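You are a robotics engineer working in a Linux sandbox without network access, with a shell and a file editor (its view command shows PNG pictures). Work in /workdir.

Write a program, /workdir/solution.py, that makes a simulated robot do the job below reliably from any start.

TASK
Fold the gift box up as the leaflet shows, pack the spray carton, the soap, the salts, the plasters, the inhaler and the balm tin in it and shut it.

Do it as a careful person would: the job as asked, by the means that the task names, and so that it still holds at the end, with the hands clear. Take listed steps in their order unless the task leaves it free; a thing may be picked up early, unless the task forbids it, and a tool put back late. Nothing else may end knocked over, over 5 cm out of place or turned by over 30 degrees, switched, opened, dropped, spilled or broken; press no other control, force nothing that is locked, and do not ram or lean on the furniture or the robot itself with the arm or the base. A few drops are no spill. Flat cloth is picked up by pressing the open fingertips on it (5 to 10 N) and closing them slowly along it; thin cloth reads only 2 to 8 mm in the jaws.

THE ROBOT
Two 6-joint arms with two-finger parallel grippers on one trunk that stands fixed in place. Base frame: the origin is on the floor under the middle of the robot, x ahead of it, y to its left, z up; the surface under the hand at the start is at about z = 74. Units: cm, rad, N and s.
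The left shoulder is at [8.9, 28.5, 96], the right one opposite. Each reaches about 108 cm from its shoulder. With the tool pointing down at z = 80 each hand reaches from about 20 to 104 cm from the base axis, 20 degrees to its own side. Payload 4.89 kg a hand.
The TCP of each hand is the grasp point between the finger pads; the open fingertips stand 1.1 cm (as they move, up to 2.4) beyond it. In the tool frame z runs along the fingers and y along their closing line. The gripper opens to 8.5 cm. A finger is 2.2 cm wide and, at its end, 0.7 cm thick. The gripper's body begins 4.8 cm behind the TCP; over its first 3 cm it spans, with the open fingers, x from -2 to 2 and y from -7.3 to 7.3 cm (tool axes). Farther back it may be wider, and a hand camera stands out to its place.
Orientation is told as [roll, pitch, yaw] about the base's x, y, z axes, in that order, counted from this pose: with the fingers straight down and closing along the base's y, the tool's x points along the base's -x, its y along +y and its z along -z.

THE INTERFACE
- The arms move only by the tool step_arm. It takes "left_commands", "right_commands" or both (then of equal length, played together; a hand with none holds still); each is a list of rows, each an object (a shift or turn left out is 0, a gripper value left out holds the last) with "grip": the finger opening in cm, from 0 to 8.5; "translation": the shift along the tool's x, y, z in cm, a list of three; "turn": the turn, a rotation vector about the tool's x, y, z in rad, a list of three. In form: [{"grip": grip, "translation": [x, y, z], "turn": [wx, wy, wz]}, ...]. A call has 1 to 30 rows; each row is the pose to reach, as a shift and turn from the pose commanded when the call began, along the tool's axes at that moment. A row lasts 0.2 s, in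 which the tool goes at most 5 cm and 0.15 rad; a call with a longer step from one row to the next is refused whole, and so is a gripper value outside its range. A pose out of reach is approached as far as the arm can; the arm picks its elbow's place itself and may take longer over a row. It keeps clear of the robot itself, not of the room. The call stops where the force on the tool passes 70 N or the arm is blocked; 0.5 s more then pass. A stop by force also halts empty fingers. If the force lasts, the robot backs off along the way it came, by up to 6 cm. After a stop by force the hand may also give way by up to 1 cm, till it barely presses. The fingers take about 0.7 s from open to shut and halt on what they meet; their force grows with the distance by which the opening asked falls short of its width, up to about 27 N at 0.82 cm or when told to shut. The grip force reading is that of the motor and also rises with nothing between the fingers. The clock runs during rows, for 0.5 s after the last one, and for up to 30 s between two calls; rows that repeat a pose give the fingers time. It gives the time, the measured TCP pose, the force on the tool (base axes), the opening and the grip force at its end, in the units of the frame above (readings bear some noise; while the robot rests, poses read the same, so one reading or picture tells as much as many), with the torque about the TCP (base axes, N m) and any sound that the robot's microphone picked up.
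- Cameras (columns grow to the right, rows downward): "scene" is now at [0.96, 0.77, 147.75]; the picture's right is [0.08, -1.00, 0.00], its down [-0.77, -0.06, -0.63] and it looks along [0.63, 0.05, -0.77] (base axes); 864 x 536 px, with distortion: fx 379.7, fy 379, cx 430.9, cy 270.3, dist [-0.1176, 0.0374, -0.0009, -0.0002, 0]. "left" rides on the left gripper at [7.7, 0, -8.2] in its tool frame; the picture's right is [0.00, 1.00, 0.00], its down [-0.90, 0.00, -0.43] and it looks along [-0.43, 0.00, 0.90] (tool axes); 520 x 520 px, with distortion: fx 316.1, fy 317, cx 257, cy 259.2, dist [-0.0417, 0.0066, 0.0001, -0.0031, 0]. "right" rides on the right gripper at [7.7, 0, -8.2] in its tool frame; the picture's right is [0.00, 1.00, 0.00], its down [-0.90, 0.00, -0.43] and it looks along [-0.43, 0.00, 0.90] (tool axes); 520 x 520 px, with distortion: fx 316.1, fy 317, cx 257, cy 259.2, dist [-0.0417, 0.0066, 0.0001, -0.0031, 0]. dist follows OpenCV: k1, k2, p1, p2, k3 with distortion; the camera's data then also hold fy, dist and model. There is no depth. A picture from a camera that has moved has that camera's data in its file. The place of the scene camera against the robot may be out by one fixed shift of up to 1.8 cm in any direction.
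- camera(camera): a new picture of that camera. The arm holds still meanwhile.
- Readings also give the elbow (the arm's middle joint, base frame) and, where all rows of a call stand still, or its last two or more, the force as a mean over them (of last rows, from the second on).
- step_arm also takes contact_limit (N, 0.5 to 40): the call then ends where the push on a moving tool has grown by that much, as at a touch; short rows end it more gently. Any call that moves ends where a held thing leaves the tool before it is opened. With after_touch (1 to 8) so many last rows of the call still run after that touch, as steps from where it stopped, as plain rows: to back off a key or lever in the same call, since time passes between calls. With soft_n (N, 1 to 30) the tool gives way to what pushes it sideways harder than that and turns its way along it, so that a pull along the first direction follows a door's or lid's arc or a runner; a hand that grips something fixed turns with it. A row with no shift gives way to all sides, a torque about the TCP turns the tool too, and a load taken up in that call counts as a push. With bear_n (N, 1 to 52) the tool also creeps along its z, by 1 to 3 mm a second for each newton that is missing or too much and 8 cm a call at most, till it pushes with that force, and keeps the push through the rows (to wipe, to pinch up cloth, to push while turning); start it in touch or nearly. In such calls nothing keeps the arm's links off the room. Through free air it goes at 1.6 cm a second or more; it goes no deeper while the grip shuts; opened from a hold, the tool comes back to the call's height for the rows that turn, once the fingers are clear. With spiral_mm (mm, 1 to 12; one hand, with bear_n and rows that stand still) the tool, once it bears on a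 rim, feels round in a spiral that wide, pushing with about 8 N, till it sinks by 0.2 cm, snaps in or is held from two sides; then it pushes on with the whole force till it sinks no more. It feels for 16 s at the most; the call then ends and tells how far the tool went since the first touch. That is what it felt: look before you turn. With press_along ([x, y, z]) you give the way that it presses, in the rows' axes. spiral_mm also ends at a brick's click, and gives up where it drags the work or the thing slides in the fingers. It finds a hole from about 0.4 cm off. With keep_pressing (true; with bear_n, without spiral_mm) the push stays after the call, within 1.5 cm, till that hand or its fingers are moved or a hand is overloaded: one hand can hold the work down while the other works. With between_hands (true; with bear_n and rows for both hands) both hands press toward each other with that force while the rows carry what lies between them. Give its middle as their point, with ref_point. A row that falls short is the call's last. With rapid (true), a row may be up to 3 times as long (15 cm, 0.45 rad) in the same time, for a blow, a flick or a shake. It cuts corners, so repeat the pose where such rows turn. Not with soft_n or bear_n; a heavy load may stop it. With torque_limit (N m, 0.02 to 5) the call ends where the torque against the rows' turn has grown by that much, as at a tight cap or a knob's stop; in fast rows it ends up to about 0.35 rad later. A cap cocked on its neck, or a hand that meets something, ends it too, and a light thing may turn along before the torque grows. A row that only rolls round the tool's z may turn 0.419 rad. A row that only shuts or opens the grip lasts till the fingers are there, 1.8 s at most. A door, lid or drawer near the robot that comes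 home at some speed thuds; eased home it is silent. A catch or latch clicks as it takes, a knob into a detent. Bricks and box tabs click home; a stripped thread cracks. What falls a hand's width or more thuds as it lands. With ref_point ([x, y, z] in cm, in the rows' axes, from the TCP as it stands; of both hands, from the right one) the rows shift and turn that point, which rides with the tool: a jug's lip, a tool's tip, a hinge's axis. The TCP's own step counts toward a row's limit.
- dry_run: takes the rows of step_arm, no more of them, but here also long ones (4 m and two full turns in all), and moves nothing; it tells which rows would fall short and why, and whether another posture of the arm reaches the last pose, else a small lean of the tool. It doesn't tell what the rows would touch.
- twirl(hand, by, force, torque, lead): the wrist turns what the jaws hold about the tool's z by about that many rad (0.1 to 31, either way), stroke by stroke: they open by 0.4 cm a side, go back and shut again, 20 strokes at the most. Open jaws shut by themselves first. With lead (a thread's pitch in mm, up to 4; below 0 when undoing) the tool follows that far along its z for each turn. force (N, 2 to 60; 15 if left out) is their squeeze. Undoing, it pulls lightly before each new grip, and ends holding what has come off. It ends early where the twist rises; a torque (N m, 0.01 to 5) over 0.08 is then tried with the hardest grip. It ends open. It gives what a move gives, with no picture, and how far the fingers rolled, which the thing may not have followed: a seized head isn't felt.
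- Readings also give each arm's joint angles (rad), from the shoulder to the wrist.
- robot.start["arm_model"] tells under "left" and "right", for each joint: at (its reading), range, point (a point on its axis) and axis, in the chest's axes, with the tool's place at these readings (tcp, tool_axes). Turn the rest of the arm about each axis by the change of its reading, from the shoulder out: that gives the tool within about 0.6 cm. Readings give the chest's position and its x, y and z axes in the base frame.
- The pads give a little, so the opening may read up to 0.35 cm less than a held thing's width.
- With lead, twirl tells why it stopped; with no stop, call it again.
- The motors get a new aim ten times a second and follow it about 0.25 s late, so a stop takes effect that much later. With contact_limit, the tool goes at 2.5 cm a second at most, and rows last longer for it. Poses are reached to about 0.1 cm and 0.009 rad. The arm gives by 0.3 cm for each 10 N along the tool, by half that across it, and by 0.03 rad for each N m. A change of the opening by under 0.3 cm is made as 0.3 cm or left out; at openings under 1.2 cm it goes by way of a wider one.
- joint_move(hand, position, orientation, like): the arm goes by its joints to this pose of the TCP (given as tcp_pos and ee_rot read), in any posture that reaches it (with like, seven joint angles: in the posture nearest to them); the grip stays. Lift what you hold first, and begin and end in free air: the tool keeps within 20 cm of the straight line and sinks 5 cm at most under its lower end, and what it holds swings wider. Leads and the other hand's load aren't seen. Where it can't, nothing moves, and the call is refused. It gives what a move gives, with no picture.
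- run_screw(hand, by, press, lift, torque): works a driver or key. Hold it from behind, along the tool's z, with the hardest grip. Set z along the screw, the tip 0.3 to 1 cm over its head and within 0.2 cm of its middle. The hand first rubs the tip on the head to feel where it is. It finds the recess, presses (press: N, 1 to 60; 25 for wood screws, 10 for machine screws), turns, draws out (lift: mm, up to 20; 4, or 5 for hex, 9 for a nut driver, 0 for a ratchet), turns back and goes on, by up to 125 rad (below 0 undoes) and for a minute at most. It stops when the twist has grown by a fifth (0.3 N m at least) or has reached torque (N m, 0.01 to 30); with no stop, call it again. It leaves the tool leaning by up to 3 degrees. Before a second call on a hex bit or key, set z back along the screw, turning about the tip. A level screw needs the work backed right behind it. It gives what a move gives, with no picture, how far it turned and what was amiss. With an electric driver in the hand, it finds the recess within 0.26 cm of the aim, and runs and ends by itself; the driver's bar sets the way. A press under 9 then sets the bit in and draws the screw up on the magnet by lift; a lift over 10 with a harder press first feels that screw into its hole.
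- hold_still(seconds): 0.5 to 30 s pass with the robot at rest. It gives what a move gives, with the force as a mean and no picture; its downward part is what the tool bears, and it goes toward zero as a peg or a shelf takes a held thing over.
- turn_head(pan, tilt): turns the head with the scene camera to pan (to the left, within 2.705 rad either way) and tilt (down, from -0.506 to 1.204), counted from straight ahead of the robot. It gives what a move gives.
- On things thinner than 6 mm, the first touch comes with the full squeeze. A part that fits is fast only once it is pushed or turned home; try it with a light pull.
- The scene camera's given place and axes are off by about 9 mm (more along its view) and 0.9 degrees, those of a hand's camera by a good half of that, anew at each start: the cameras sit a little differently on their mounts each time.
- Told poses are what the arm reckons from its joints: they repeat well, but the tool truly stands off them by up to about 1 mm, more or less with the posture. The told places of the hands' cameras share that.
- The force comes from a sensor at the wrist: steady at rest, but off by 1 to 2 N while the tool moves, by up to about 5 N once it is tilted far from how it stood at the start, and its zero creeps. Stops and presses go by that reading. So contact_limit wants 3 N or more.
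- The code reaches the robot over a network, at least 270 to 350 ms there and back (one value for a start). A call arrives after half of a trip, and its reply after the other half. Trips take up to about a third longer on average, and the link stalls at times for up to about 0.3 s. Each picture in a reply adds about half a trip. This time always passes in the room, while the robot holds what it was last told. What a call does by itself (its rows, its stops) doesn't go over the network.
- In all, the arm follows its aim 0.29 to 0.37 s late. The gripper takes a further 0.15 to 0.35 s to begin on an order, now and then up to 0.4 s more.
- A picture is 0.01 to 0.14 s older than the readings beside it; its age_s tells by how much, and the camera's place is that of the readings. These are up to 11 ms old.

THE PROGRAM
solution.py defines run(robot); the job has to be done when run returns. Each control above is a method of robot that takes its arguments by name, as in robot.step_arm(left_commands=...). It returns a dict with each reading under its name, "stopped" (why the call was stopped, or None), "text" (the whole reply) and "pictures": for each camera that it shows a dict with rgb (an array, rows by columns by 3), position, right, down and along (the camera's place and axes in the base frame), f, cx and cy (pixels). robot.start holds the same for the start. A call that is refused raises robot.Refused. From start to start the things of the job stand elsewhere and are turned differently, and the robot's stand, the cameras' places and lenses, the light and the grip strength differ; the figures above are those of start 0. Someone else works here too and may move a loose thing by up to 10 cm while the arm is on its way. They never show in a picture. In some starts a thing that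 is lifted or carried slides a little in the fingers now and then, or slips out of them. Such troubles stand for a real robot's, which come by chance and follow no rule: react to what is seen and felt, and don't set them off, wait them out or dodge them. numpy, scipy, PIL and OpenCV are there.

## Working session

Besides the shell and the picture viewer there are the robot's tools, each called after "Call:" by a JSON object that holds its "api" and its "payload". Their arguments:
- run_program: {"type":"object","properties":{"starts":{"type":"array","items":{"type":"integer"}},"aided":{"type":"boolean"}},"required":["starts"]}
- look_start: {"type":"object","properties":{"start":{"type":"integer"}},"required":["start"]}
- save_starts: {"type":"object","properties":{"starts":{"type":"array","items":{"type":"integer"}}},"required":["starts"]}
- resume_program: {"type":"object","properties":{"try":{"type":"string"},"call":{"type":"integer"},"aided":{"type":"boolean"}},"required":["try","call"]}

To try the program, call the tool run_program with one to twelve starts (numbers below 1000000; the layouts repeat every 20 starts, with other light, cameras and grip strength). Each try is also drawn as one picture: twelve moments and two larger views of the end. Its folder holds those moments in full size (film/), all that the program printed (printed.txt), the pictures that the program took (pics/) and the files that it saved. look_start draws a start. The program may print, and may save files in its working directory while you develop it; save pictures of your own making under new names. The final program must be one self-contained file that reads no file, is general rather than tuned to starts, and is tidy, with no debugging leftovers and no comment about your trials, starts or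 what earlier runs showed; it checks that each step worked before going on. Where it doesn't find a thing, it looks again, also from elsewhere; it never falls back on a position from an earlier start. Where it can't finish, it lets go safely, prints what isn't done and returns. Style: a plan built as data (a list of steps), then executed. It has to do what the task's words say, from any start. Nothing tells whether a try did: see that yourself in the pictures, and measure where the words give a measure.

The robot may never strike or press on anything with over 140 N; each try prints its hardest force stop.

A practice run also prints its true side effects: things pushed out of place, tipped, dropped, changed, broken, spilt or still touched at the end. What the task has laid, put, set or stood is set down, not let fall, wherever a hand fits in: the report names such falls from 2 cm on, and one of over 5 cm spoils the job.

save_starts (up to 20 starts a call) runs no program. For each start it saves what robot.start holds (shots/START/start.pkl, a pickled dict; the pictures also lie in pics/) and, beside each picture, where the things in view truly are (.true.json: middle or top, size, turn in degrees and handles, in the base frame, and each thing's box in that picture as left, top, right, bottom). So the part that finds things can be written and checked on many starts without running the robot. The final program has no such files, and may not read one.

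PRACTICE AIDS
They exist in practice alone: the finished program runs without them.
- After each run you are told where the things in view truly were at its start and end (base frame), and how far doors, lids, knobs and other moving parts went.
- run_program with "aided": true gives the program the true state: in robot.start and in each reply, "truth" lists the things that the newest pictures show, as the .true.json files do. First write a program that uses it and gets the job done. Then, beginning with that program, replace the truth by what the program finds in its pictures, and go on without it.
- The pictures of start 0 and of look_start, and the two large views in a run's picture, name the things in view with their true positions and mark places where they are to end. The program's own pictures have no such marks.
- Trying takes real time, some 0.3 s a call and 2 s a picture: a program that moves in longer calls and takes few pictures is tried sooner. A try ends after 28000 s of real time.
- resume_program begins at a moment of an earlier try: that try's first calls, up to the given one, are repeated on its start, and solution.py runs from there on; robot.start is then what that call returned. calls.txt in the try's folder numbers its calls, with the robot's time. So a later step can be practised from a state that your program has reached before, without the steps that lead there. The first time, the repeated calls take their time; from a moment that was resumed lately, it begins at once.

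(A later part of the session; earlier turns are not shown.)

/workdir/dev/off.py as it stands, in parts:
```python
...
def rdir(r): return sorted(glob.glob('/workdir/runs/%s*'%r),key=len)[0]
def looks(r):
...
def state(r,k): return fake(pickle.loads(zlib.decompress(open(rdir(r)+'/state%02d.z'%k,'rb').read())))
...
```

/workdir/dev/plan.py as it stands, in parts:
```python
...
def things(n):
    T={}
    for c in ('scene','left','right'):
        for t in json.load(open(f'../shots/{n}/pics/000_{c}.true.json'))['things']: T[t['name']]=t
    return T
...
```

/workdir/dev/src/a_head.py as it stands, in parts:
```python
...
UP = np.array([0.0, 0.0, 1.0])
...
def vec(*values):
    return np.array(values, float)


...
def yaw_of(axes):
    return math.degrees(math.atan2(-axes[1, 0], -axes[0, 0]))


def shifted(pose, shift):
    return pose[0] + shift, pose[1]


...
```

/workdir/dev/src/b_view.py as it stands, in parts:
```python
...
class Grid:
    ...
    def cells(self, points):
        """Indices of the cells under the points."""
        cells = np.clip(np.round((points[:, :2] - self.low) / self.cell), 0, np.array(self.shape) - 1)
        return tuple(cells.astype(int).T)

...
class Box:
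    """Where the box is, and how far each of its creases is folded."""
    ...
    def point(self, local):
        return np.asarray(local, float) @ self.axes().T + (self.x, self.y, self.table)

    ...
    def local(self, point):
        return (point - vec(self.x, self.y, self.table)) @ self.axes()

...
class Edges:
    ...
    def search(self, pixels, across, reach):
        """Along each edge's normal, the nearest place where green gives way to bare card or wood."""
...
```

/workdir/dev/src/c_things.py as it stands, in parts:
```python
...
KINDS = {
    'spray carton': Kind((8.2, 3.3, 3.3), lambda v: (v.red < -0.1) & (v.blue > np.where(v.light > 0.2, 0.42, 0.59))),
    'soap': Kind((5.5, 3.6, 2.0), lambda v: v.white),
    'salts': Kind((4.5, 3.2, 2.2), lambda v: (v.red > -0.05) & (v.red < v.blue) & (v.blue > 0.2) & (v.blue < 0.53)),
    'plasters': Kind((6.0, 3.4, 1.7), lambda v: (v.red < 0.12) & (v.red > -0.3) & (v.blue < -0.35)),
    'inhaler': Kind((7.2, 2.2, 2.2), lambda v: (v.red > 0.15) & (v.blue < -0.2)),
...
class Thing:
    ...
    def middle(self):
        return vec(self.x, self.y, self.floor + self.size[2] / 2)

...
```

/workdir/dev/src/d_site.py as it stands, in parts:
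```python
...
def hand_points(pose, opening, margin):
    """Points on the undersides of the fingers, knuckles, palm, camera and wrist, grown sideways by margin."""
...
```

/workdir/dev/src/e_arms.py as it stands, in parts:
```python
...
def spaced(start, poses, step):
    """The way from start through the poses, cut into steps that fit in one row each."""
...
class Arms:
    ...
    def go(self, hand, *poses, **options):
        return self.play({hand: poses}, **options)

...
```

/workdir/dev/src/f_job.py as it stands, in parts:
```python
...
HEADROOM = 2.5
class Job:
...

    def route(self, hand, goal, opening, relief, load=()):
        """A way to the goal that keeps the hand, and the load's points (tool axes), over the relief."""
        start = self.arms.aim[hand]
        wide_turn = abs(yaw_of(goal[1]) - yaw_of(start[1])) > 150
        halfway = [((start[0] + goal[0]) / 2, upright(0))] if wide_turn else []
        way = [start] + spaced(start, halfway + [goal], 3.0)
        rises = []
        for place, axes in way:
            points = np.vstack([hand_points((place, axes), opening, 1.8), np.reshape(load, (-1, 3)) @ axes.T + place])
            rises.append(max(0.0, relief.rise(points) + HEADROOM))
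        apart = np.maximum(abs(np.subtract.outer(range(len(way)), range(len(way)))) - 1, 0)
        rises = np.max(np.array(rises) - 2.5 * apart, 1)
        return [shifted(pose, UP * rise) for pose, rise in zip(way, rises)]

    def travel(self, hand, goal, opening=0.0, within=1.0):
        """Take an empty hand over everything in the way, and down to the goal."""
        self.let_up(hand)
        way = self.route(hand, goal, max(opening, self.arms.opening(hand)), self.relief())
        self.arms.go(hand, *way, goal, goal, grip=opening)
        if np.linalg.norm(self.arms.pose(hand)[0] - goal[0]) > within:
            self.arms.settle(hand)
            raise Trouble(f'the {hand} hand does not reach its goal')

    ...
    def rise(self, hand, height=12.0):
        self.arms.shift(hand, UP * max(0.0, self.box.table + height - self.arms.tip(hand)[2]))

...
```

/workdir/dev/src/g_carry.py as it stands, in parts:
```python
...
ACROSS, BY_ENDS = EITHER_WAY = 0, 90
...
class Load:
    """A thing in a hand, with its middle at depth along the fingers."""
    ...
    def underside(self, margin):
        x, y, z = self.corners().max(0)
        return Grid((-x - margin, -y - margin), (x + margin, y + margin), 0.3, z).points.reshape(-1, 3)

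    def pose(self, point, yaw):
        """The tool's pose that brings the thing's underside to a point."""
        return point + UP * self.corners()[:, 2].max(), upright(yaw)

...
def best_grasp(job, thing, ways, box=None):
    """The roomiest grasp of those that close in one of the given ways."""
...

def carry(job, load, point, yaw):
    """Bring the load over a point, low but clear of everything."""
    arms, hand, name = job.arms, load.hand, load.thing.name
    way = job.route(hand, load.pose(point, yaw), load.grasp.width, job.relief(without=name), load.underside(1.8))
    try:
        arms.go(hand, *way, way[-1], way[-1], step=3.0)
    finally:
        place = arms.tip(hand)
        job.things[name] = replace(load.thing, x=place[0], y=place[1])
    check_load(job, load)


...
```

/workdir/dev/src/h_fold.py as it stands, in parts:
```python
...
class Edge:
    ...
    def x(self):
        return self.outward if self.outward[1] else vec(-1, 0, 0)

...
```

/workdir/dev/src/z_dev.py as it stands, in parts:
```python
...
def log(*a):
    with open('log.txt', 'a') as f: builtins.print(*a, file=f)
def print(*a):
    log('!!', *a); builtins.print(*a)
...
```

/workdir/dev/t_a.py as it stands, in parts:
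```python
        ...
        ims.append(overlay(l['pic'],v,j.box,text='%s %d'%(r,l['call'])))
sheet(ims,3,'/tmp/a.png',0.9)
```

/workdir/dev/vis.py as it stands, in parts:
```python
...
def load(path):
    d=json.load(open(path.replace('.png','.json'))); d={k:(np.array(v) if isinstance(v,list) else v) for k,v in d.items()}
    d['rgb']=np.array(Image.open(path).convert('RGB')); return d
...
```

```bash
cd /workdir/dev; cat > t_slip.py <<'E'
from off import *
import re
for f in sorted(glob.glob('/workdir/runs/*/log.txt')):
    L=open(f).read().splitlines(); r=f.split('/')[-2]
    ev=[(int(l.split()[1]),l) for l in L if 'held thing left' in l]
    if not any('slipped out' in l for l in L): continue
    ls=[]
    with open(rdir(r)+'/looks.pkl','rb') as g:
        while True:
            try: ls.append(pickle.load(g))
            except EOFError: break
    for i,l in enumerate(L):
        if 'slipped out of' in l and 'held thing' in L[i-1]:
            c=int(L[i-1].split()[1]); name=[n for n in KINDS if n in L[i+1] or n in l]
            name=name[0] if name else None
            b=[x for x in ls if x['call']<c and name in x['truth']]; a=[x for x in ls if x['call']>c and name in x['truth']]
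            if b and a:
                t0,t1=b[-1]['truth'][name],a[0]['truth'][name]; bx=Box(**a[0]['state']['box'])
                print(r,c,name,re.search('row \d+',L[i-1]).group(0),'from',bx.local(vec(*t0['centre'])),'to',bx.local(vec(*t1['centre'])),'d %.1f'%np.linalg.norm(vec(*t0['centre'])-t1['centre']),t1.get('tilt'),t1.get('size'))
E
python3 t_slip.py
```

```text
/workdir/dev/t_slip.py:19: SyntaxWarning: invalid escape sequence '\d'
  print(r,c,name,re.search('row \d+',L[i-1]).group(0),'from',bx.local(vec(*t0['centre'])),'to',bx.local(vec(*t1['centre'])),'d %.1f'%np.linalg.norm(vec(*t0['centre'])-t1['centre']),t1.get('tilt'),t1.get('size'))
Traceback (most recent call last):
  File "/workdir/dev/t_slip.py", line 5, in <module>
    ev=[(int(l.split()[1]),l) for l in L if 'held thing left' in l]
         ~~~^^^^^^^^^^^^^^
ValueError: invalid literal for int() with base 10: 'stopped'
```

```bash
cd /workdir/dev; sed -i '/^    ev=/d' t_slip.py; sed -i "s/re.search('row/re.search(r'row/" t_slip.py; python3 t_slip.py; grep -h "seat" /workdir/runs/0[5-6]*/log.txt | awk '{print $3,$4}' | sort -k2 -n | (head -4; echo ...; tail -4); grep -l "slipped out\|slid in" /workdir/runs/*/log.txt
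```

```text
047_start13 404 plasters row 6 from [ 13.34 -30.25   0.9 ] to [ 11.93 -25.11   0.8 ] d 5.3 0 [6.0, 3.4, 1.7]
056_start6 343 spray carton row 3 from [-15.69 -39.65   1.59] to [-15.6  -39.7    1.59] d 0.1 0 [8.2, 3.3, 3.3]
063_start17 32 spray carton row 15 from [ -1.92 -23.92   1.66] to [ 16.5  -28.53   1.56] d 19.0 0 [8.2, 3.3, 3.3]
063_start17 331 inhaler row 10 from [-24.53  29.28   1.06] to [-19.37  21.38   1.06] d 9.4 0 [7.2, 2.2, 2.2]
063_start17 361 plasters row 5 from [ 3.76 36.36  0.86] to [ 3.71 36.23  0.76] d 0.2 0 [6.0, 3.4, 1.7]
063_start19 435 spray carton row 9 from [36.46 18.19  1.74] to [23.4  13.38  1.64] d 13.9 0 [8.2, 3.3, 3.3]
salts -0.20
inhal -0.15
soap -0.15
salts -0.11
...
/workdir/runs/040_start7/log.txt
/workdir/runs/042_start2/log.txt
/workdir/runs/047_start13/log.txt
/workdir/runs/056_start6/log.txt
/workdir/runs/063_start17/log.txt
/workdir/runs/063_start19/log.txt
```

```bash
cd /workdir/dev; cat layout.py | head -80; grep -h "placed" /workdir/runs/06[3]*/log.txt /workdir/runs/05[6-9]*/log.txt | tr -d '[]' | awk '{printf "%s %s %s\n",$3,$7,$8}' | python3 -c "
import sys,numpy as np,collections
d=collections.defaultdict(list)
for l in sys.stdin:
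    p=l.split()
    try: d[p[0]].append((float(p[1]),float(p[2])))
    except: pass
for k,v in d.items(): v=np.array(v); print(k,len(v),v.mean(0).round(2),v.std(0).round(2),abs(v).max(0))
"; grep -h "in box" /workdir/runs/063*/log.txt | cut -c1-260
```

```text
import numpy as np,sys
rng=np.random.default_rng(int(sys.argv[1])); HIGH=int(sys.argv[2])
N=['spray','soap','salts','plasters','inhaler','balm']
S=np.array([(8.2,3.3),(5.5,3.6),(4.5,3.2),(6,3.4),(7.2,2.2),(3.7,3.7)])/2
LO=np.array([-8.2,-5.15]);HI=np.array([8.2,5.45])
def gap(c1,h1,c2,h2): return (abs(c1-c2)-h1-h2).max(-1)
def ev(C,O,G,K):
    H=np.where(O[...,None],S[:,::-1],S); C=np.clip(C,LO+H,HI-H)
    ax=np.eye(2)[G]  # closing axis
    w=(H*ax).sum(-1,keepdims=True)
    FH=ax*(w+1.65)+(1-ax)*1.1
    kn=np.full((6,1),2.65); kx=np.full((6,1),1.6)
    kn[0]=1.9
    KH=ax*(w+kn)+(1-ax)*kx
    gi=gap(C[:,:,None],H[:,:,None],C[:,None],H[:,None])+np.eye(6)*9
    gf=gap(C[:,:,None],FH[:,:,None],C[:,None],H[:,None]); gf=np.where(K[:,:,None]>K[:,None],gf,9)
    if HIGH: gf[:,0]=9
    gw=np.minimum(9.45-abs(C[...,0])-KH[...,0],C[...,1]-KH[...,1]+6.35)
    ge=gap(np.stack([abs(C[...,0]),C[...,1]],-1),KH,np.array([7.1,6.8]),np.array([2.8,0.3]))
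    allg=np.concatenate([gi.reshape(len(C),-1),gf.reshape(len(C),-1),gw,ge],1)
    sc=-np.log(np.exp(-allg*8).sum(1))/8-5*(w[:,0,0]>4)
    return sc,allg.min(1),C
P=3000
C=rng.uniform(LO,HI,(P,6,2));O=rng.integers(0,2,(P,6));G=rng.integers(0,2,(P,6));K=rng.random((P,6))
sc,m,C=ev(C,O,G,K); T=3500
for it in range(T):
    t=0.15*(1-it/T)**2+0.002
    C2=C+rng.normal(0,1,C.shape)*rng.choice([0.05,0.2,0.8,5],(P,1,1))*(rng.random((P,6,1))<0.3)
    O2=O^(rng.random(O.shape)<0.04);G2=G^(rng.random(O.shape)<0.05);K2=np.where(rng.random(O.shape)<0.07,rng.random(O.shape),K)
    s2,m2,C2=ev(C2,O2,G2,K2); a=s2-sc>t*np.log(rng.random(P))
    C[a],O[a],G[a],K[a],sc[a],m[a]=C2[a],O2[a],G2[a],K2[a],s2[a],m2[a]
    if it%500==499:
        o=np.argsort(sc); b,g=o[:P//4],o[-P//4:]; C[b],O[b],G[b],K[b],sc[b],m[b]=C[g],O[g],G[g],K[g],sc[g],m[g]
seen=set()
for p in np.argsort(-sc):
    key=(tuple(O[p][:5]),tuple(G[p]))
    if key in seen: continue
    seen.add(key); print('%.2f %.2f'%(sc[p],m[p]),'; '.join('%s(%.1f,%.1f)%s g%s'%(N[i],*C[p,i],'UV'[O[p,i]],'UV'[G[p,i]]) for i in np.argsort(K[p])))
    if len(seen)>=5: break
soap 10 [-0.09 -0.02] [0.12 0.04] [0.26 0.1 ]
balm 10 [-0.06 -0.01] [0.17 0.05] [0.3  0.11]
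inhal 10 [ 0.02 -0.05] [0.05 0.11] [0.1  0.18]
plast 10 [-0.07  0.  ] [0.11 0.04] [0.27 0.08]
salts 10 [ 0.01 -0.08] [0.04 0.13] [0.08 0.29]
spray 10 [-0.12 -0.01] [0.08 0.06] [0.25 0.1 ]
   in box spra [-1.96  3.6   1.9 ] 1 t0 soap [-1.05 -0.45  1.3 ] -0 t0 salt [4.48 2.97 1.4 ] 1 t0 plas [ 5.08 -1.52  1.1 ] -0 t0 inha [-2.48 -4.01  1.4 ] 1 t0 balm [-6.14 -0.59  1.2 ] 36 t0
   in box spra [-1.86  3.9   1.9 ] -1 t0 soap [-1.1  -0.13  1.3 ] -0 t0 salt [4.62 3.24 1.4 ] -0 t0 plas [ 4.81 -1.42  1.1 ] -0 t0 inha [-2.22 -3.95  1.4 ] -0 t0 balm [-6.25 -0.42  1.2 ] -38 t0
   in box spra [-1.86  3.98  1.9 ] 0 t0 soap [-1.36 -0.02  1.3 ] 0 t0 salt [4.52 3.37 1.4 ] 0 t0 plas [ 5.02 -1.36  1.1 ] 0 t0 inha [-2.36 -3.79  1.4 ] 0 t0 balm [-6.17 -0.08  1.2 ] -34 t0
   in box spra [-1.78  3.59  1.9 ] 1 t0 soap [-0.97 -0.53  1.3 ] -0 t0 salt [4.65 3.11 1.4 ] 1 t0 plas [ 5.02 -1.52  1.1 ] -0 t0 inha [-2.15 -4.09  1.4 ] -0 t0 balm [-6.17 -0.61  1.2 ] 14 t0
   in box spra [-1.94  3.74  1.9 ] -0 t0 soap [-1.18 -0.31  1.3 ] -0 t0 salt [4.75 3.04 1.4 ] -0 t0 plas [ 5.25 -1.44  1.1 ] -0 t0 inha [-2.13 -4.21  1.4 ] -0 t0 balm [-6.08 -0.45  1.2 ] -39 t0
   in box spra [-1.76  3.87  1.9 ] 1 t0 soap [-1.1  -0.19  1.3 ] 0 t0 salt [4.4  3.16 1.4 ] 0 t0 plas [ 5.04 -1.31  1.1 ] 0 t0 inha [-2.35 -3.99  1.4 ] 0 t0 balm [-6.06 -0.36  1.2 ] -10 t0
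```

```bash
cd /workdir/dev; cat src/b_view.py
```

```text
# ---------------------------------------------------------------- pictures

class Camera:
    """What is learnt about one camera: how it really sits, and how it shows the table's wood."""

    def __init__(self, shift, tilt):
        self.mount = np.zeros(6)
        self.slack = vec(shift, shift, shift, tilt, tilt, tilt)
        self.wood = vec(0.2, -0.34, 5.0)


class View:
    """One picture, with its colours told as differences from the table's wood."""

    def __init__(self, picture, camera):
        self.camera = camera
        self.told_place = np.asarray(picture['position'], float)
        self.told_axes = np.column_stack([picture[key] for key in ('right', 'down', 'along')])
        self.focal = vec(picture['f'], picture.get('fy', picture['f']))
        self.centre = vec(picture['cx'], picture['cy'])
        self.dist = np.asarray(picture.get('dist', np.zeros(5)), float)
        logs = np.log(cv2.GaussianBlur(picture['rgb'].astype(np.float32), (0, 0), 0.7) + 6)
        tint = np.dstack([logs[..., 0] - logs[..., 1], logs[..., 2] - logs[..., 1], logs.mean(2)])
        woody = (abs(tint - camera.wood) < (0.14, 0.17, 0.8)).all(2)
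        if woody.mean() > 0.06:
            camera.wood = np.median(tint[woody], 0).astype(float)
        self.red, self.blue, self.light = np.moveaxis(tint - camera.wood, 2, 0).astype(np.float32)
        self.wood = (abs(self.red) < 0.17) & (abs(self.blue) < 0.2) & (self.light > -1.1)
        self.card = (self.red < -0.3) & (abs(self.blue) < 0.27)
        self.mat = (self.red < -0.36) & (self.blue > 0.38) & (self.blue < 0.59) & (self.light < 0.2)
        self.white = (abs(self.red + 0.19) < 0.13) & (self.blue > 0.19) & (self.blue < 0.42) & (self.light > -0.45)
        share, total = (cv2.blur(image.astype(np.float32), (121, 121)) for image in (self.wood, self.wood * self.light))
        self.glare = self.light > total / (share + 1e-3) + 0.22

    def pose(self, mount=None):
        mount = self.camera.mount if mount is None else mount
        return (self.told_place + self.told_axes @ mount[:3],
                self.told_axes @ cv2.Rodrigues(np.radians(mount[3:]))[0])

    def project(self, points, mount=None):
        """Pixels of points in the base frame; far outside the picture for those out of sight."""
        place, axes = self.pose(mount)
        local = (points - place) @ axes
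        x, y = np.moveaxis(local[..., :2] / np.maximum(local[..., 2:], 1e-3), -1, 0)
        k1, k2, p1, p2, k3 = self.dist
        r = x * x + y * y
        bend = 1 + r * (k1 + r * (k2 + r * k3))
        pixels = np.stack([x * bend + 2 * p1 * x * y + p2 * (r + 2 * x * x),
                           y * bend + p1 * (r + 2 * y * y) + 2 * p2 * x * y], -1) * self.focal + self.centre
        return np.where((r < 2.5)[..., None], pixels, -1000.0)

    def rays(self, pixels):
        matrix = np.array([[self.focal[0], 0, self.centre[0]], [0, self.focal[1], self.centre[1]], [0, 0, 1]])
        flat = cv2.undistortPoints(np.asarray(pixels, float).reshape(-1, 1, 2), matrix, self.dist)[:, 0]
        return np.column_stack([flat, np.ones(len(flat))]) @ self.pose()[1].T

    def on_level(self, points, z):
        """Where the lines of sight through the points meet a level plane."""
        place = self.pose()[0]
        sight = points - place
        return place + sight * (z - place[2]) / np.minimum(sight[..., 2:], -1e-3)

    def shows(self, pixels, margin=4):
        return ((pixels > margin) & (pixels < np.array(self.red.shape[::-1]) - 1 - margin)).all(-1)

    @staticmethod
    def sample(image, pixels):
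        pixels = pixels.astype(np.float32)
        return cv2.remap(image.astype(np.float32), pixels[..., 0], pixels[..., 1], cv2.INTER_LINEAR)


class Grid:
    """Square cells over the table."""

    def __init__(self, low, high, cell, z):
        self.low, self.cell = np.asarray(low, float), cell
        x, y = np.meshgrid(*[np.arange(a, b, cell) for a, b in zip(low, high)], indexing='ij')
        self.points = np.dstack([x, y, np.full_like(x, z)])
        self.shape = x.shape

    def paint(self, polygons):
        mask = np.zeros(self.shape, np.uint8)
        for polygon in polygons:
            cells = (polygon[:, :2] - self.low) / self.cell
            cv2.fillPoly(mask, [np.round(cells[:, ::-1] * 16).astype(np.int32)], 1, shift=4)
        return mask > 0

    def cells(self, points):
        """Indices of the cells under the points."""
        cells = np.clip(np.round((points[:, :2] - self.low) / self.cell), 0, np.array(self.shape) - 1)
        return tuple(cells.astype(int).T)

    def distance_to(self, mask):
        return cv2.distanceTransform((~mask).astype(np.uint8), cv2.DIST_L2, 5) * self.cell

    def joined(self, mask, point):
        """The part of the mask that hangs together with a point."""
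        labels = cv2.connectedComponents(mask.astype(np.uint8))[1]
        return mask & (labels == labels[self.cells(point[None])])

    def opened(self, mask, width):
        """The mask without its parts that are narrower than width."""
        kernel = np.ones((int(width / self.cell / 2) * 2 + 1,) * 2, np.uint8)
        return cv2.morphologyEx(mask.astype(np.uint8), cv2.MORPH_OPEN, kernel) > 0


# ---------------------------------------------------------------- the box

CARD = 0.3


class Panel:
    """One face of the blank. Its outline starts and ends at the crease that joins it to its parent."""

    def __init__(self, parent, outward, outline, creases=()):
        self.parent = parent
        self.outline = np.array(outline, float)
        self.outward = vec(*outward, 0)
        self.hinge = vec(*self.outline[[0, -1]].mean(0), 0)
        self.axis = np.cross(self.outward, UP)
        ends = np.roll(self.outline, -1, 0)
        handed = np.sign(np.sum(self.outline[:, 0] * ends[:, 1] - self.outline[:, 1] * ends[:, 0]))
        edge = []
        for index, (a, b) in enumerate(zip(self.outline, ends)):
            length = np.linalg.norm(b - a)
            along = (b - a) / length
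            cut = index not in creases and index < len(ends) - 1
            for s in np.linspace(0.35, length - 0.35, int(length / 0.6)):
                edge.append([*(a + along * s), 0, *along, 0, handed * along[1], -handed * along[0], 0, cut])
        edge = np.array(edge)
        self.edge, self.along, self.normal, self.cut = edge[:, :3], edge[:, 3:6], edge[:, 6:9], edge[:, 9] > 0
        self.grid = Grid(self.outline.min(0) - 0.2, self.outline.max(0) + 0.2, 0.05, 0)
        self.mask = self.grid.paint([self.outline])
        self.surface = self.grid.points[::4, ::4][self.mask[::4, ::4]]

    def contains(self, points):
        return self.mask[self.grid.cells(points)]


def mirrored(half):
    return half + [(-u, v) for u, v in reversed(half)]


def cut_blank():
    """The blank's panels, parents first."""
    panels = {
        'base': Panel(None, (0, 1), mirrored([(9.65, -7.15), (9.65, 7.15)]), (0, 1, 2)),
        'front wall': Panel('base', (0, -1), mirrored([(9.85, -7.15), (9.85, -11.98)]), (1,)),
        'wall top': Panel('front wall', (0, -1), mirrored([(9.5, -11.98), (9.5, -12.65)]), (1,)),
        'inner wall': Panel('wall top', (0, -1), mirrored(
            [(9.45, -12.65), (9.05, -17.1), (6.9, -17.1), (6.8, -17.4), (3.7, -17.4), (3.6, -17.1)])),
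        'back wall': Panel('base', (0, 1), mirrored([(9.65, 7.15), (9.65, 11.95)]), (1,)),
        'lid': Panel('back wall', (0, 1), mirrored([(9.2, 11.95), (9.2, 25.25)]), (0, 1, 2)),
        'flap': Panel('lid', (0, 1), mirrored([(8.7, 25.25), (7.57, 29.2)])),
    }
    for name, s in (('far', 1), ('near', -1)):
        side = name + ' side'
        panels[side] = Panel('base', (s, 0), [(s * 9.65, -6.84), (s * 14.44, -6.84), (s * 14.44, 6.84), (s * 9.65, 6.84)],
                             (0, 2))
        for end, t, length in (('front', -1, 12.72), ('back', 1, 12.33)):
            outline = [(9.95, 6.84), (9.95, length), (13.2, length), (14.24, length - 2), (14.24, 6.84)]
            panels[f'{name} {end} ear'] = Panel(side, (0, t), [(s * u, t * v) for u, v in outline])
        outline = [(9.2, 12.55), (10.2, 12.9), (11.3, 13.9), (12.3, 15.3), (13.12, 17.0), (13.12, 23.1), (9.2, 24.6)]
        panels[name + ' wing'] = Panel('lid', (s, 0), [(s * u, v) for u, v in outline])
    return panels


PANELS = cut_blank()


@dataclass
class Box:
    """Where the box is, and how far each of its creases is folded."""
    x: float
    y: float
    yaw: float
    lid_side: int
    table: float
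    angles: dict

    def folded(self, angles):
        return replace(self, angles={**self.angles, **angles})

    def axes(self):
        return turn(UP, self.yaw) * (1, self.lid_side, 1)

    def point(self, local):
        return np.asarray(local, float) @ self.axes().T + (self.x, self.y, self.table)

    def way(self, *local):
        return self.axes() @ local

    def local(self, point):
        return (point - vec(self.x, self.y, self.table)) @ self.axes()

    def tool(self, tip, z=(0, 0, -1), x=(-1, 0, 0), opening=0.0):
        """The TCP pose for fingertips at tip and the tool's z and x, all told in the box frame."""
        return pose_at(self.point(tip), frame(self.way(*z), self.way(*x)), opening)

    def placements(self):
        """For each panel, the axes and origin that take its flat coordinates to the base frame."""
        placed = {'base': (self.axes(), self.point((0, 0, CARD / 2)))}
        for name, panel in PANELS.items():
            if panel.parent:
                axes, origin = placed[panel.parent]
                folded = axes @ turn(panel.axis, self.angles.get(name, 0))
                placed[name] = folded, origin + (axes - folded) @ panel.hinge
        return placed

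    def faces(self):
        return [PANELS[name].outline @ axes[:, :2].T + origin for name, (axes, origin) in self.placements().items()]

    def surface(self):
        """Points that cover all panels."""
        return np.vstack([PANELS[name].surface @ axes.T + origin for name, (axes, origin) in self.placements().items()])


def card_depth(placed, eye, targets):
    """At what share of the way to each target the line of sight first meets the card."""
    nearest = np.full(len(targets), np.inf)
    for name, (axes, origin) in placed.items():
        start, sight = (eye - origin) @ axes, (targets - eye) @ axes
        share = (math.copysign(CARD / 2, start[2]) - start[2]) / np.where(sight[:, 2] == 0, 1e-9, sight[:, 2])
        hit = (share > 0) & PANELS[name].contains(start + sight * share[:, None])
        nearest = np.where(hit, np.minimum(nearest, share), nearest)
    return nearest


class Edges:
    """The box's edges that a view should show, matched with the card's borders in it within reach (cm)."""

    def __init__(self, box, view, reach):
        self.view = view
        placed, eye = box.placements(), view.pose()[0]
        parts = []
        for index, (panel, (axes, origin)) in enumerate(zip(PANELS.values(), placed.values())):
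            eye_height, count = (eye - origin) @ axes[:, 2], len(panel.edge)
            face = UP * math.copysign(CARD / 2, eye_height)
            if abs(eye_height) > 1.2:
                parts.append((np.full(count, index), panel.edge + face, (panel.edge + face) @ axes.T + origin,
                              panel.along @ axes.T, panel.normal @ axes.T, np.tile(-2 * axes @ face, (count, 1)),
                              panel.cut))
        owner, flat, points, along, normal, through, cut = map(np.concatenate, zip(*parts))
        scale = view.focal[0] / np.linalg.norm(points - eye, axis=1)
        pixels = view.project(points)
        tangent = view.project(points + 0.05 * along) - pixels
        across = tangent[:, ::-1] * (1, -1) / (np.linalg.norm(tangent, axis=1, keepdims=True) + 1e-9)
        cut_shown = cut & (np.sum((eye - points) * normal, 1) > 0)
        outward = view.project(points + 0.1 * normal + cut_shown[:, None] * through) - pixels
        across *= np.sign(np.sum(across * outward, 1))[:, None]
        cut_width = cut_shown * np.sum(across * (view.project(points + through) - pixels), 1)
        shown = view.shows(pixels) & (np.linalg.norm(tangent, axis=1) > 0.015 * scale)
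        shown &= card_depth(placed, eye, points) > 0.99
        open_behind = np.isinf(card_depth(placed, eye, eye + view.rays(pixels + 3 * across)))
        shown &= open_behind | (cut_width > 2.2)
        offset, found, missing = self.search(pixels, across, reach * scale)
        keep = shown & found
        self.owner, self.flat, self.across = owner[keep], flat[keep], across[keep]
        self.target = (pixels + across * offset[:, None])[keep]
        self.noise = np.hypot(0.6, 0.3 * reach * scale[keep])
        self.missed = pixels[shown & missing]
        self.found, self.missing = len(self.target), len(self.missed)

    def search(self, pixels, across, reach):
        """Along each edge's normal, the nearest place where green gives way to bare card or wood."""
        half = int(min(reach.max(), 40) + 4)
        steps = np.arange(-half, half + 1.0)
        spots = pixels[:, None] + across[:, None] * steps[:, None]
        red, blue, light = (self.view.sample(image, spots) for image in (self.view.red, self.view.blue, self.view.light))
        green, bare = red < -0.31, (red > -0.22) & (blue < 0.22) & (light > -1.0)

        def at(image, shift):
            return image[:, 3 + shift:image.shape[1] - 3 + shift]

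        border = at(green, 0) & ~at(green, 1) & at(green & (blue < 0.3), -2) & (at(bare, 1) | at(bare, 2) | at(bare, 3))
        offsets = steps[3:-3] + (-0.31 - at(red, 0)) / np.maximum(at(red, 1) - at(red, 0), 1e-3)
        offsets = np.where(border & self.view.shows(spots[:, 3:-3]), offsets, 1e3)
        offset = offsets[np.arange(len(offsets)), abs(offsets).argmin(1)]
        found = abs(offset) < np.maximum(reach, 1.2)
        unhidden = ((green & (blue < 0.3)) | bare)[:, half - 3:half + 4].all(1)
        return offset, found, ~found & unhidden

    def support(self):
        return self.found / (self.found + self.missing + 1)

    def score(self):
        return self.found - self.missing

    def agrees(self):
        return self.found >= 15 and self.support() > 0.7

    def errors(self, placed, mount):
        axes, origins = (np.array(part)[self.owner] for part in zip(*placed.values()))
        points = np.einsum('nij,nj->ni', axes, self.flat) + origins
        return np.sum((self.view.project(points, mount) - self.target) * self.across, 1) / self.noise


def fit_box(box, matches, slack, prior=None, cameras=()):
    """Fit the box's place, the angles named in slack and the given cameras' mounts to matched edges."""
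    def pack(b):
        return [b.x, b.y, b.yaw] + [b.angles.get(name, 0) for name in slack]

    def unpack(values):
        moved = replace(box, x=values[0], y=values[1], yaw=values[2]).folded(dict(zip(slack, values[3:])))
        return moved, dict(zip(cameras, values[3 + len(slack):].reshape(-1, 6)))

    def residuals(values):
        moved, mounts = unpack(values)
        placed = moved.placements()
        return np.concatenate([edges.errors(placed, mounts.get(edges.view.camera)) for edges in matches])

    start = np.concatenate([pack(box)] + [camera.mount for camera in cameras])
    centre = np.concatenate([pack(prior or box), np.zeros(6 * len(cameras))])
    sigma = np.concatenate([[1.0, 1.0, 3.0], list(slack.values())] + [camera.slack for camera in cameras])
    moved, mounts = unpack(robust_fit(residuals, start, centre, sigma, 6 if cameras else 4))
    for camera, mount in mounts.items():
        camera.mount = mount
    return moved


def track_box(box, view, reaches, slack=None, cameras=()):
    """Follow the box from a guess, matching its edges ever more closely; gives it with those edges."""
    prior = box
    for reach in reaches:
        box = fit_box(box, [Edges(box, view, reach)], slack or {}, prior, cameras)
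    return box, Edges(box, view, reaches[-1])


def search_box(guesses, view, span):
    """The guess, shifted by up to span, that covers the most green and the least wood."""
    first = guesses[0]
    middle, cell, size = vec(first.x, first.y), 0.4, 36
    wide, narrow = (Grid(middle - r, middle + r, cell, first.table) for r in (size + span, size))
    evidence = view.sample(view.card * 1.0 - view.wood, view.project(wide.points))
    best = []
    for guess in guesses:
        shadow = narrow.paint([view.on_level(face, guess.table) for face in guess.faces()])
        scores = cv2.matchTemplate(evidence, shadow.astype(np.float32), cv2.TM_CCORR)
        shift = np.array(np.unravel_index(scores.argmax(), scores.shape)) * cell - span
        best.append((scores.max(), replace(guess, x=guess.x + shift[0], y=guess.y + shift[1])))
    return max(best, key=lambda pair: pair[0])[1]


def refine_box(guess, view):
    """The best of the fits that start from a guess, some trusting it more and some less."""
    slack = dict.fromkeys(guess.angles, 3.0)
    tracks = [track_box(guess, view, reaches, slack) for reaches in ((0.25, 0.2), (0.5, 0.3, 0.2), (0.9, 0.45, 0.2))]
    return max(tracks, key=lambda track: track[1].score())


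def scan_crease(box, view, name):
    """The box with one crease at the angle that the view bears out best; in doubt, near the one expected."""
    expected = box.angles.get(name, 0)
    return max((box.folded({name: float(angle)}) for angle in range(-12, 112, 3)),
               key=lambda guess: Edges(guess, view, 0.3).score() - 0.04 * abs(guess.angles[name] - expected))


def locate_box(box, view, creases):
    """Fit a box that may have crept a little, and whose named creases may stand anyhow; None if nothing fits."""
    for search in (False, True):
        guess = search_box([box], view, 3) if search else box
        tracks = [refine_box(guess, view)]
        for start in (guess, replace(tracks[0][0], angles=box.angles)) if creases else ():
            for name in creases:
                start = scan_crease(start, view, name)
            tracks.append(refine_box(start, view))
        best, edges = max(tracks, key=lambda track: track[1].score())
        if edges.agrees():
            return best
    return None
```

```bash
cd /workdir/dev; nproc; sed -e 's/K=rng.random((P,6))/K=np.tile(np.arange(6.),(P,1))/' -e 's/;K2=np.where(rng.random(O.shape)<0.07,rng.random(O.shape),K)/;K2=K/' layout.py > layout2.py; (timeout 500 python3 layout2.py 1 0 > /tmp/l1 & timeout 500 python3 layout2.py 2 0 > /tmp/l2 & timeout 500 python3 layout.py 3 1 > /tmp/l3; wait); cat /tmp/l1 /tmp/l2; echo; cat /tmp/l3
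```

```text
2
0.12 0.31 spray(-4.1,-0.5)U gV; soap(-3.0,3.7)U gU; salts(6.6,1.3)V gV; plasters(2.2,2.5)V gV; inhaler(-2.8,-4.0)U gU; balm(4.6,-3.3)U gU
0.03 0.25 spray(-4.1,0.4)U gV; soap(-3.3,-3.4)U gU; salts(-4.2,3.9)U gU; plasters(6.5,-0.3)V gV; inhaler(2.2,4.3)U gV; balm(2.4,-1.2)U gV
0.01 0.17 spray(4.1,-2.6)U gV; soap(-3.7,2.7)V gU; salts(-3.8,-2.9)V gU; plasters(4.6,2.5)V gU; inhaler(-7.1,0.1)V gV; balm(0.5,3.5)V gV
0.00 0.20 spray(2.3,1.4)V gU; soap(6.3,0.5)V gV; salts(-5.9,1.5)U gV; plasters(-1.5,2.3)V gV; inhaler(2.8,-4.1)U gU; balm(-4.6,-3.1)V gU
0.00 0.20 spray(-5.5,1.4)V gU; soap(2.6,2.6)V gU; salts(6.6,1.2)V gV; plasters(-1.5,2.3)V gV; inhaler(-2.9,-4.0)U gU; balm(4.6,-3.3)U gU
0.12 0.34 spray(-4.1,-0.5)U gV; soap(-3.0,3.6)U gU; salts(6.2,1.3)V gV; plasters(2.3,2.5)V gV; inhaler(-2.8,-4.1)U gU; balm(4.6,-3.3)V gU
0.01 0.15 spray(-4.1,-2.5)U gV; soap(3.7,2.7)V gU; salts(3.8,-2.9)V gU; plasters(-4.7,2.5)V gU; inhaler(7.1,0.1)V gV; balm(-0.6,3.6)U gV
-0.01 0.27 spray(-4.1,0.1)U gV; soap(4.7,2.7)V gU; salts(-3.3,-3.6)U gU; plasters(-3.3,3.8)U gU; inhaler(1.4,1.8)V gV; balm(4.7,-3.3)V gU
-0.01 0.20 spray(2.9,1.4)V gU; soap(-5.4,-0.5)U gV; salts(-0.7,-0.1)V gV; plasters(6.5,-0.1)V gV; inhaler(-2.9,-4.1)U gU; balm(-4.6,3.6)U gU
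-0.02 0.20 spray(-5.5,1.4)V gU; soap(-1.6,2.7)V gV; salts(6.5,1.3)V gV; plasters(2.3,2.3)V gV; inhaler(-2.8,-4.1)U gU; balm(4.6,-3.3)U gU

0.29 0.49 inhaler(0.1,-4.1)U gU; salts(6.6,-1.0)V gV; soap(3.2,3.7)U gU; plasters(-6.5,0.2)V gV; balm(-2.0,3.6)U gV; spray(0.1,-0.6)U gV
0.28 0.49 salts(-6.6,-0.8)V gV; soap(-1.3,-0.4)U gV; plasters(5.2,-0.5)U gV; inhaler(2.5,-4.0)U gU; balm(4.5,3.6)V gU; spray(-2.1,3.8)U gV
0.27 0.50 soap(-1.3,-0.3)U gU; plasters(5.2,-0.6)U gV; balm(4.4,3.6)V gU; salts(-6.5,-0.7)V gV; spray(-2.2,3.8)U gV; inhaler(2.4,-4.1)U gU
0.24 0.43 inhaler(0.1,-4.0)U gU; balm(6.3,-0.4)U gV; plasters(-6.5,0.0)V gV; salts(4.1,3.9)U gU; soap(-1.5,3.6)U gV; spray(-0.2,-0.5)U gV
0.23 0.45 plasters(1.3,-0.6)U gU; soap(-5.2,-0.4)U gV; inhaler(-1.2,-4.1)U gU; salts(6.6,-1.0)V gV; balm(4.5,3.6)U gU; spray(-2.1,3.8)U gV
```

```bash
cd /workdir/dev; python3 - <<'E'
import re
p='src/f_job.py'; s=open(p).read()
old=s[s.index('    def route('):s.index('    def travel(')]
new='''    def route(self, hand, goal, opening, relief, load=(), via=()):
        """A way to the goal that keeps the hand, and the load's points (tool axes), over the relief."""
        start = self.arms.aim[hand]
        stops = np.array([start[0], *(vec(*point[:2], start[0][2]) for point in via), goal[0]])
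        first, last = yaw_of(start[1]), yaw_of(goal[1])
        if abs(last - first) > 150 and not via:
            stops = np.linspace(*stops, 3)
        yaws = np.linspace(first, last, len(stops))
        way = [start] + spaced(start, [*zip(stops[1:-1], map(upright, yaws[1:-1])), goal], 3.0)
        rises = []
        for place, axes in way:
            points = np.vstack([hand_points((place, axes), opening, 1.8), np.reshape(load, (-1, 3)) @ axes.T + place])
            rises.append(max(0.0, relief.rise(points) + HEADROOM))
        apart = np.maximum(abs(np.subtract.outer(range(len(way)), range(len(way)))) - 1, 0)
        rises = np.max(np.array(rises) - 2.5 * apart, 1)
        return [shifted(pose, UP * rise) for pose, rise in zip(way, rises)]

'''
s=s.replace(old,new); open(p,'w').write(s)
p='src/g_carry.py'; s=open(p).read()
old=s[s.index('def carry('):s.index('    try:\n        arms.go(hand, *way, way[-1]')]
new='''def lowest_way(job, load, goal):
    """Of the straight way and those round the lid, the one that keeps the load low and over the table."""
    site, relief = job.site, job.relief(without=load.thing.name)

    def hazard(way):
        undersides = np.array([place for place, _ in way]) - load.pose(np.zeros(3), 0)[0]
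        off_table = site.behind_edge[site.grid.cells(undersides)] < 3
        return np.sum((undersides[:, 2] - site.table) ** 2) + 1000 * off_table.sum()

    detours = [[job.box.point((u, v, 0)) for v in stops] for u in (-22, -18, 18, 22) for stops in ((2,), (28, 2))]
    return min((job.route(load.hand, goal, load.grasp.width, relief, load.underside(1.8), via)
                for via in [()] + detours), key=hazard)


def carry(job, load, point, yaw):
    """Bring the load over a point, low but clear of everything."""
    arms, hand, name = job.arms, load.hand, load.thing.name
    way = lowest_way(job, load, load.pose(point, yaw))
'''
s=s.replace(old,new); open(p,'w').write(s)
E
cat > t_way.py <<'E'
from off import *
PL=[('soap', (-1.1, -0.3), 0, ACROSS),('balm tin', (-6.25, -0.4), 0, ACROSS),('inhaler', (-2.3, -4.1), 0, BY_ENDS),('plasters', (5.15, -1.4), 0, ACROSS),('salts', (4.6, 3.2), 90, ACROSS),('spray carton', (-1.9, 3.8), 0, ACROSS)]
for r in sorted(glob.glob('/workdir/runs/063*')):
    r=r.split('/')[-1]
    for k,(name,spot,lw,way) in enumerate(PL):
        j=state(r,18+k); t=j.things[name]; hand='left' if t.y>j.box.y else 'right'
        g=best_grasp(j,t,(way,)); load=Load(hand,t,g,g.pose[0][2]-t.middle()[2]); j.arms.aim[hand]=shifted(g.pose,UP*3)
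        tw=j.box.lid_side*((lw+way)%180); goal=load.pose(j.box.point((*spot,7)),j.box.yaw+tw)
        t0=time.time(); w=lowest_way(j,load,goal); dt=time.time()-t0
        d=j.route(hand,goal,g.width,j.relief(without=name),load.underside(1.8))
        H=lambda w:np.array([p[2] for p,_ in w])-load.pose(np.zeros(3),0)[0][2]-74
        if hand==j.lid_hand or len(w)!=len(d): print(r,name[:5],j.box.local(t.middle())[:2].round(),'direct n%d max %.0f'%(len(d),H(d).max()),'low n%d'%len(w),' '.join('%.0f'%h for h in H(w)),'%.1fs'%dt)
E
python3 t_way.py
```

```text
063_start13 soap [33. 29.] direct n17 max 13 low n23 10 10 7 6 6 6 7 7 7 7 5 5 6 8 10 10 10 8 8 8 8 6 7 0.2s
063_start13 balm  [ 9. 34.] direct n14 max 17 low n23 3 3 3 4 6 6 6 6 6 4 4 5 6 6 7 8 8 8 8 6 6 7 8 0.2s
063_start13 inhal [-18. -25.] direct n24 max 8 low n25 3 3 3 3 3 3 3 3 3 3 3 3 4 7 8 8 8 8 8 8 8 8 8 8 8 0.2s
063_start13 spray [23. 36.] direct n15 max 18 low n22 3 3 3 3 3 3 3 3 5 5 6 8 9 11 11 11 9 8 8 8 8 8 0.1s
063_start14 inhal [-16.  29.] direct n14 max 16 low n14 11 13 15 15 16 16 16 15 14 11 9 8 8 8 0.1s
063_start14 plast [17. 33.] direct n14 max 18 low n19 6 9 11 13 15 16 16 16 15 13 12 10 9 8 8 8 8 8 8 0.2s
063_start14 salts [ 8. 38.] direct n24 max 18 low n26 3 3 3 3 3 3 3 3 6 6 6 6 9 10 10 10 10 10 8 8 8 8 8 8 8 8 0.2s
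063_start15 inhal [ 2. 38.] direct n26 max 17 low n28 3 3 5 5 5 5 5 5 5 6 6 6 6 4 4 7 9 11 11 12 10 8 8 8 8 8 8 8 0.2s
063_start15 plast [27. 38.] direct n17 max 13 low n22 3 3 3 3 3 3 3 3 5 7 7 7 5 6 9 9 9 8 8 8 8 8 0.2s
063_start15 salts [11. 33.] direct n31 max 18 low n31 3 3 3 3 3 3 3 3 3 3 3 4 7 7 7 7 4 4 6 8 8 8 7 8 8 8 8 8 8 8 8 0.2s
063_start17 balm  [ 34. -27.] direct n18 max 8 low n22 3 3 3 3 4 4 4 4 3 3 3 3 4 7 8 8 8 8 6 6 7 8 0.3s
063_start17 inhal [-24.  29.] direct n22 max 8 low n22 3 3 3 4 4 4 4 4 5 6 7 8 8 8 8 8 8 8 8 8 8 8 0.3s
063_start17 plast [ 4. 36.] direct n14 max 18 low n14 9 12 14 17 17 18 18 18 16 15 13 10 8 8 0.2s
063_start17 salts [-7. 37.] direct n13 max 18 low n24 3 3 4 7 7 7 10 12 15 16 16 16 16 14 12 11 9 6 4 7 8 8 8 8 0.2s
063_start18 inhal [-15.  42.] direct n17 max 17 low n17 4 7 10 13 15 16 17 17 17 15 15 14 13 10 8 7 8 0.2s
063_start18 plast [ 0. 48.] direct n18 max 18 low n24 3 3 3 3 3 3 5 5 5 8 10 13 15 15 15 14 13 11 10 9 8 8 8 8 0.2s
063_start18 salts [20. 33.] direct n15 max 16 low n20 3 3 3 3 4 7 8 11 13 13 13 13 12 10 9 10 8 8 8 8 0.1s
063_start19 soap [25. 17.] direct n20 max 11 low n24 3 3 3 3 3 3 3 3 3 6 6 6 4 4 4 4 7 8 8 8 8 8 8 7 0.2s
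063_start19 balm  [18. 10.] direct n10 max 10 low n13 5 5 3 4 7 8 8 8 8 6 6 7 8 0.2s
063_start19 spray [36. 18.] direct n15 max 12 low n17 3 3 3 3 3 4 6 8 8 8 8 8 8 8 8 8 8 0.2s
```

```bash
cd /workdir/dev; python3 - <<'E'
p='src/g_carry.py'; s=open(p).read()
s=s.replace("""    detours = [[job.box.point((u, v, 0)) for v in stops] for u in (-22, -18, 18, 22) for stops in ((2,), (28, 2))]
""","""    detours = [[job.box.point((side * u, v, 0)) for v in stops]
               for side in (1, -1) for u in (14, 17, 21) for stops in ((5,), (24, 5), (34, 5))]
""")
open(p,'w').write(s)
E
python3 t_way.py | cut -c1-130
cat > t_rel.py <<'E'
from off import *
ims=[]
for r in sys.argv[1:]:
    j=state(r,18); R=j.relief(); h=np.clip((R.heights-74)/20,0,1); im=cv2.applyColorMap((h**0.5*255).astype(np.uint8),cv2.COLORMAP_JET)[...,::-1].copy()
    im[j.site.behind_edge<0]=0; im=np.ascontiguousarray(im[::-1,::-1]); cv2.putText(im,r,(4,14),0,0.45,(255,255,255),1); ims.append(im)
cv2.imwrite('/tmp/a.png',np.vstack([np.hstack(ims[i:i+2]) for i in range(0,len(ims),2)])[...,::-1])
E
python3 t_rel.py 063_start13 063_start14 063_start17 063_start18
```

```text
063_start13 soap [33. 29.] direct n17 max 13 low n21 10 10 7 5 5 7 7 7 7 5 5 4 6 7 8 8 8 8 8 6 7 0.3s
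063_start13 balm  [ 9. 34.] direct n14 max 17 low n23 3 3 6 6 6 6 6 6 6 6 6 4 3 4 7 8 8 8 8 7 6 7 8 0.3s
063_start13 inhal [-18. -25.] direct n24 max 8 low n25 3 3 3 3 3 3 3 3 3 3 3 4 6 7 8 8 8 8 8 8 8 8 8 8 8 0.5s
063_start13 spray [23. 36.] direct n15 max 18 low n23 3 3 3 3 3 3 3 3 5 5 5 5 5 6 7 7 8 8 8 8 8 8 8 0.3s
063_start14 inhal [-16.  29.] direct n14 max 16 low n16 9 11 12 12 12 12 11 9 8 8 8 8 8 8 8 8 0.3s
063_start14 plast [17. 33.] direct n14 max 18 low n18 4 6 9 11 12 12 12 11 10 8 8 8 8 8 8 8 8 8 0.3s
063_start14 salts [ 8. 38.] direct n24 max 18 low n27 3 3 3 3 3 3 3 3 4 6 6 7 7 7 9 10 10 10 10 8 8 8 8 8 8 8 8 0.4s
063_start15 inhal [ 2. 38.] direct n26 max 17 low n29 3 3 3 5 5 5 5 5 5 5 3 6 6 6 6 3 5 5 8 8 8 8 8 8 8 8 8 8 8 0.4s
063_start15 plast [27. 38.] direct n17 max 13 low n21 3 3 3 3 3 3 3 3 4 5 7 8 8 8 8 8 8 8 8 8 8 0.3s
063_start15 salts [11. 33.] direct n31 max 18 low n31 3 3 3 3 3 3 3 3 3 3 3 4 7 7 7 7 7 4 3 3 4 7 8 8 8 8 8 8 8 8 8 0.4s
063_start17 inhal [-24.  29.] direct n22 max 8 low n22 3 3 3 4 4 4 4 4 5 6 7 8 8 8 8 8 8 8 8 8 8 8 0.4s
063_start17 plast [ 4. 36.] direct n14 max 18 low n27 3 5 5 5 5 5 5 5 5 3 3 3 3 3 3 3 3 5 7 8 8 8 8 8 6 7 8 0.3s
063_start17 salts [-7. 37.] direct n13 max 18 low n22 3 3 3 3 3 3 5 8 9 10 13 14 14 14 11 11 9 7 8 9 9 9 0.3s
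063_start18 inhal [-15.  42.] direct n17 max 17 low n21 3 4 6 9 11 13 14 14 14 14 13 10 8 8 8 8 8 8 8 8 8 0.4s
063_start18 plast [ 0. 48.] direct n18 max 18 low n24 3 3 3 3 3 3 5 5 5 7 7 8 11 13 13 13 12 10 9 9 8 8 8 8 0.4s
063_start18 salts [20. 33.] direct n15 max 16 low n18 3 3 5 8 10 11 11 11 8 8 8 8 8 8 8 8 8 8 0.4s
063_start19 soap [25. 17.] direct n20 max 11 low n23 3 3 3 3 3 3 3 3 3 3 4 4 4 5 5 5 7 8 8 8 8 8 7 0.4s
063_start19 balm  [18. 10.] direct n10 max 10 low n12 5 5 4 7 8 8 8 8 7 6 7 8 0.3s
063_start19 spray [36. 18.] direct n15 max 12 low n16 3 3 3 3 3 3 4 4 7 8 8 8 8 8 8 8 0.4s
```

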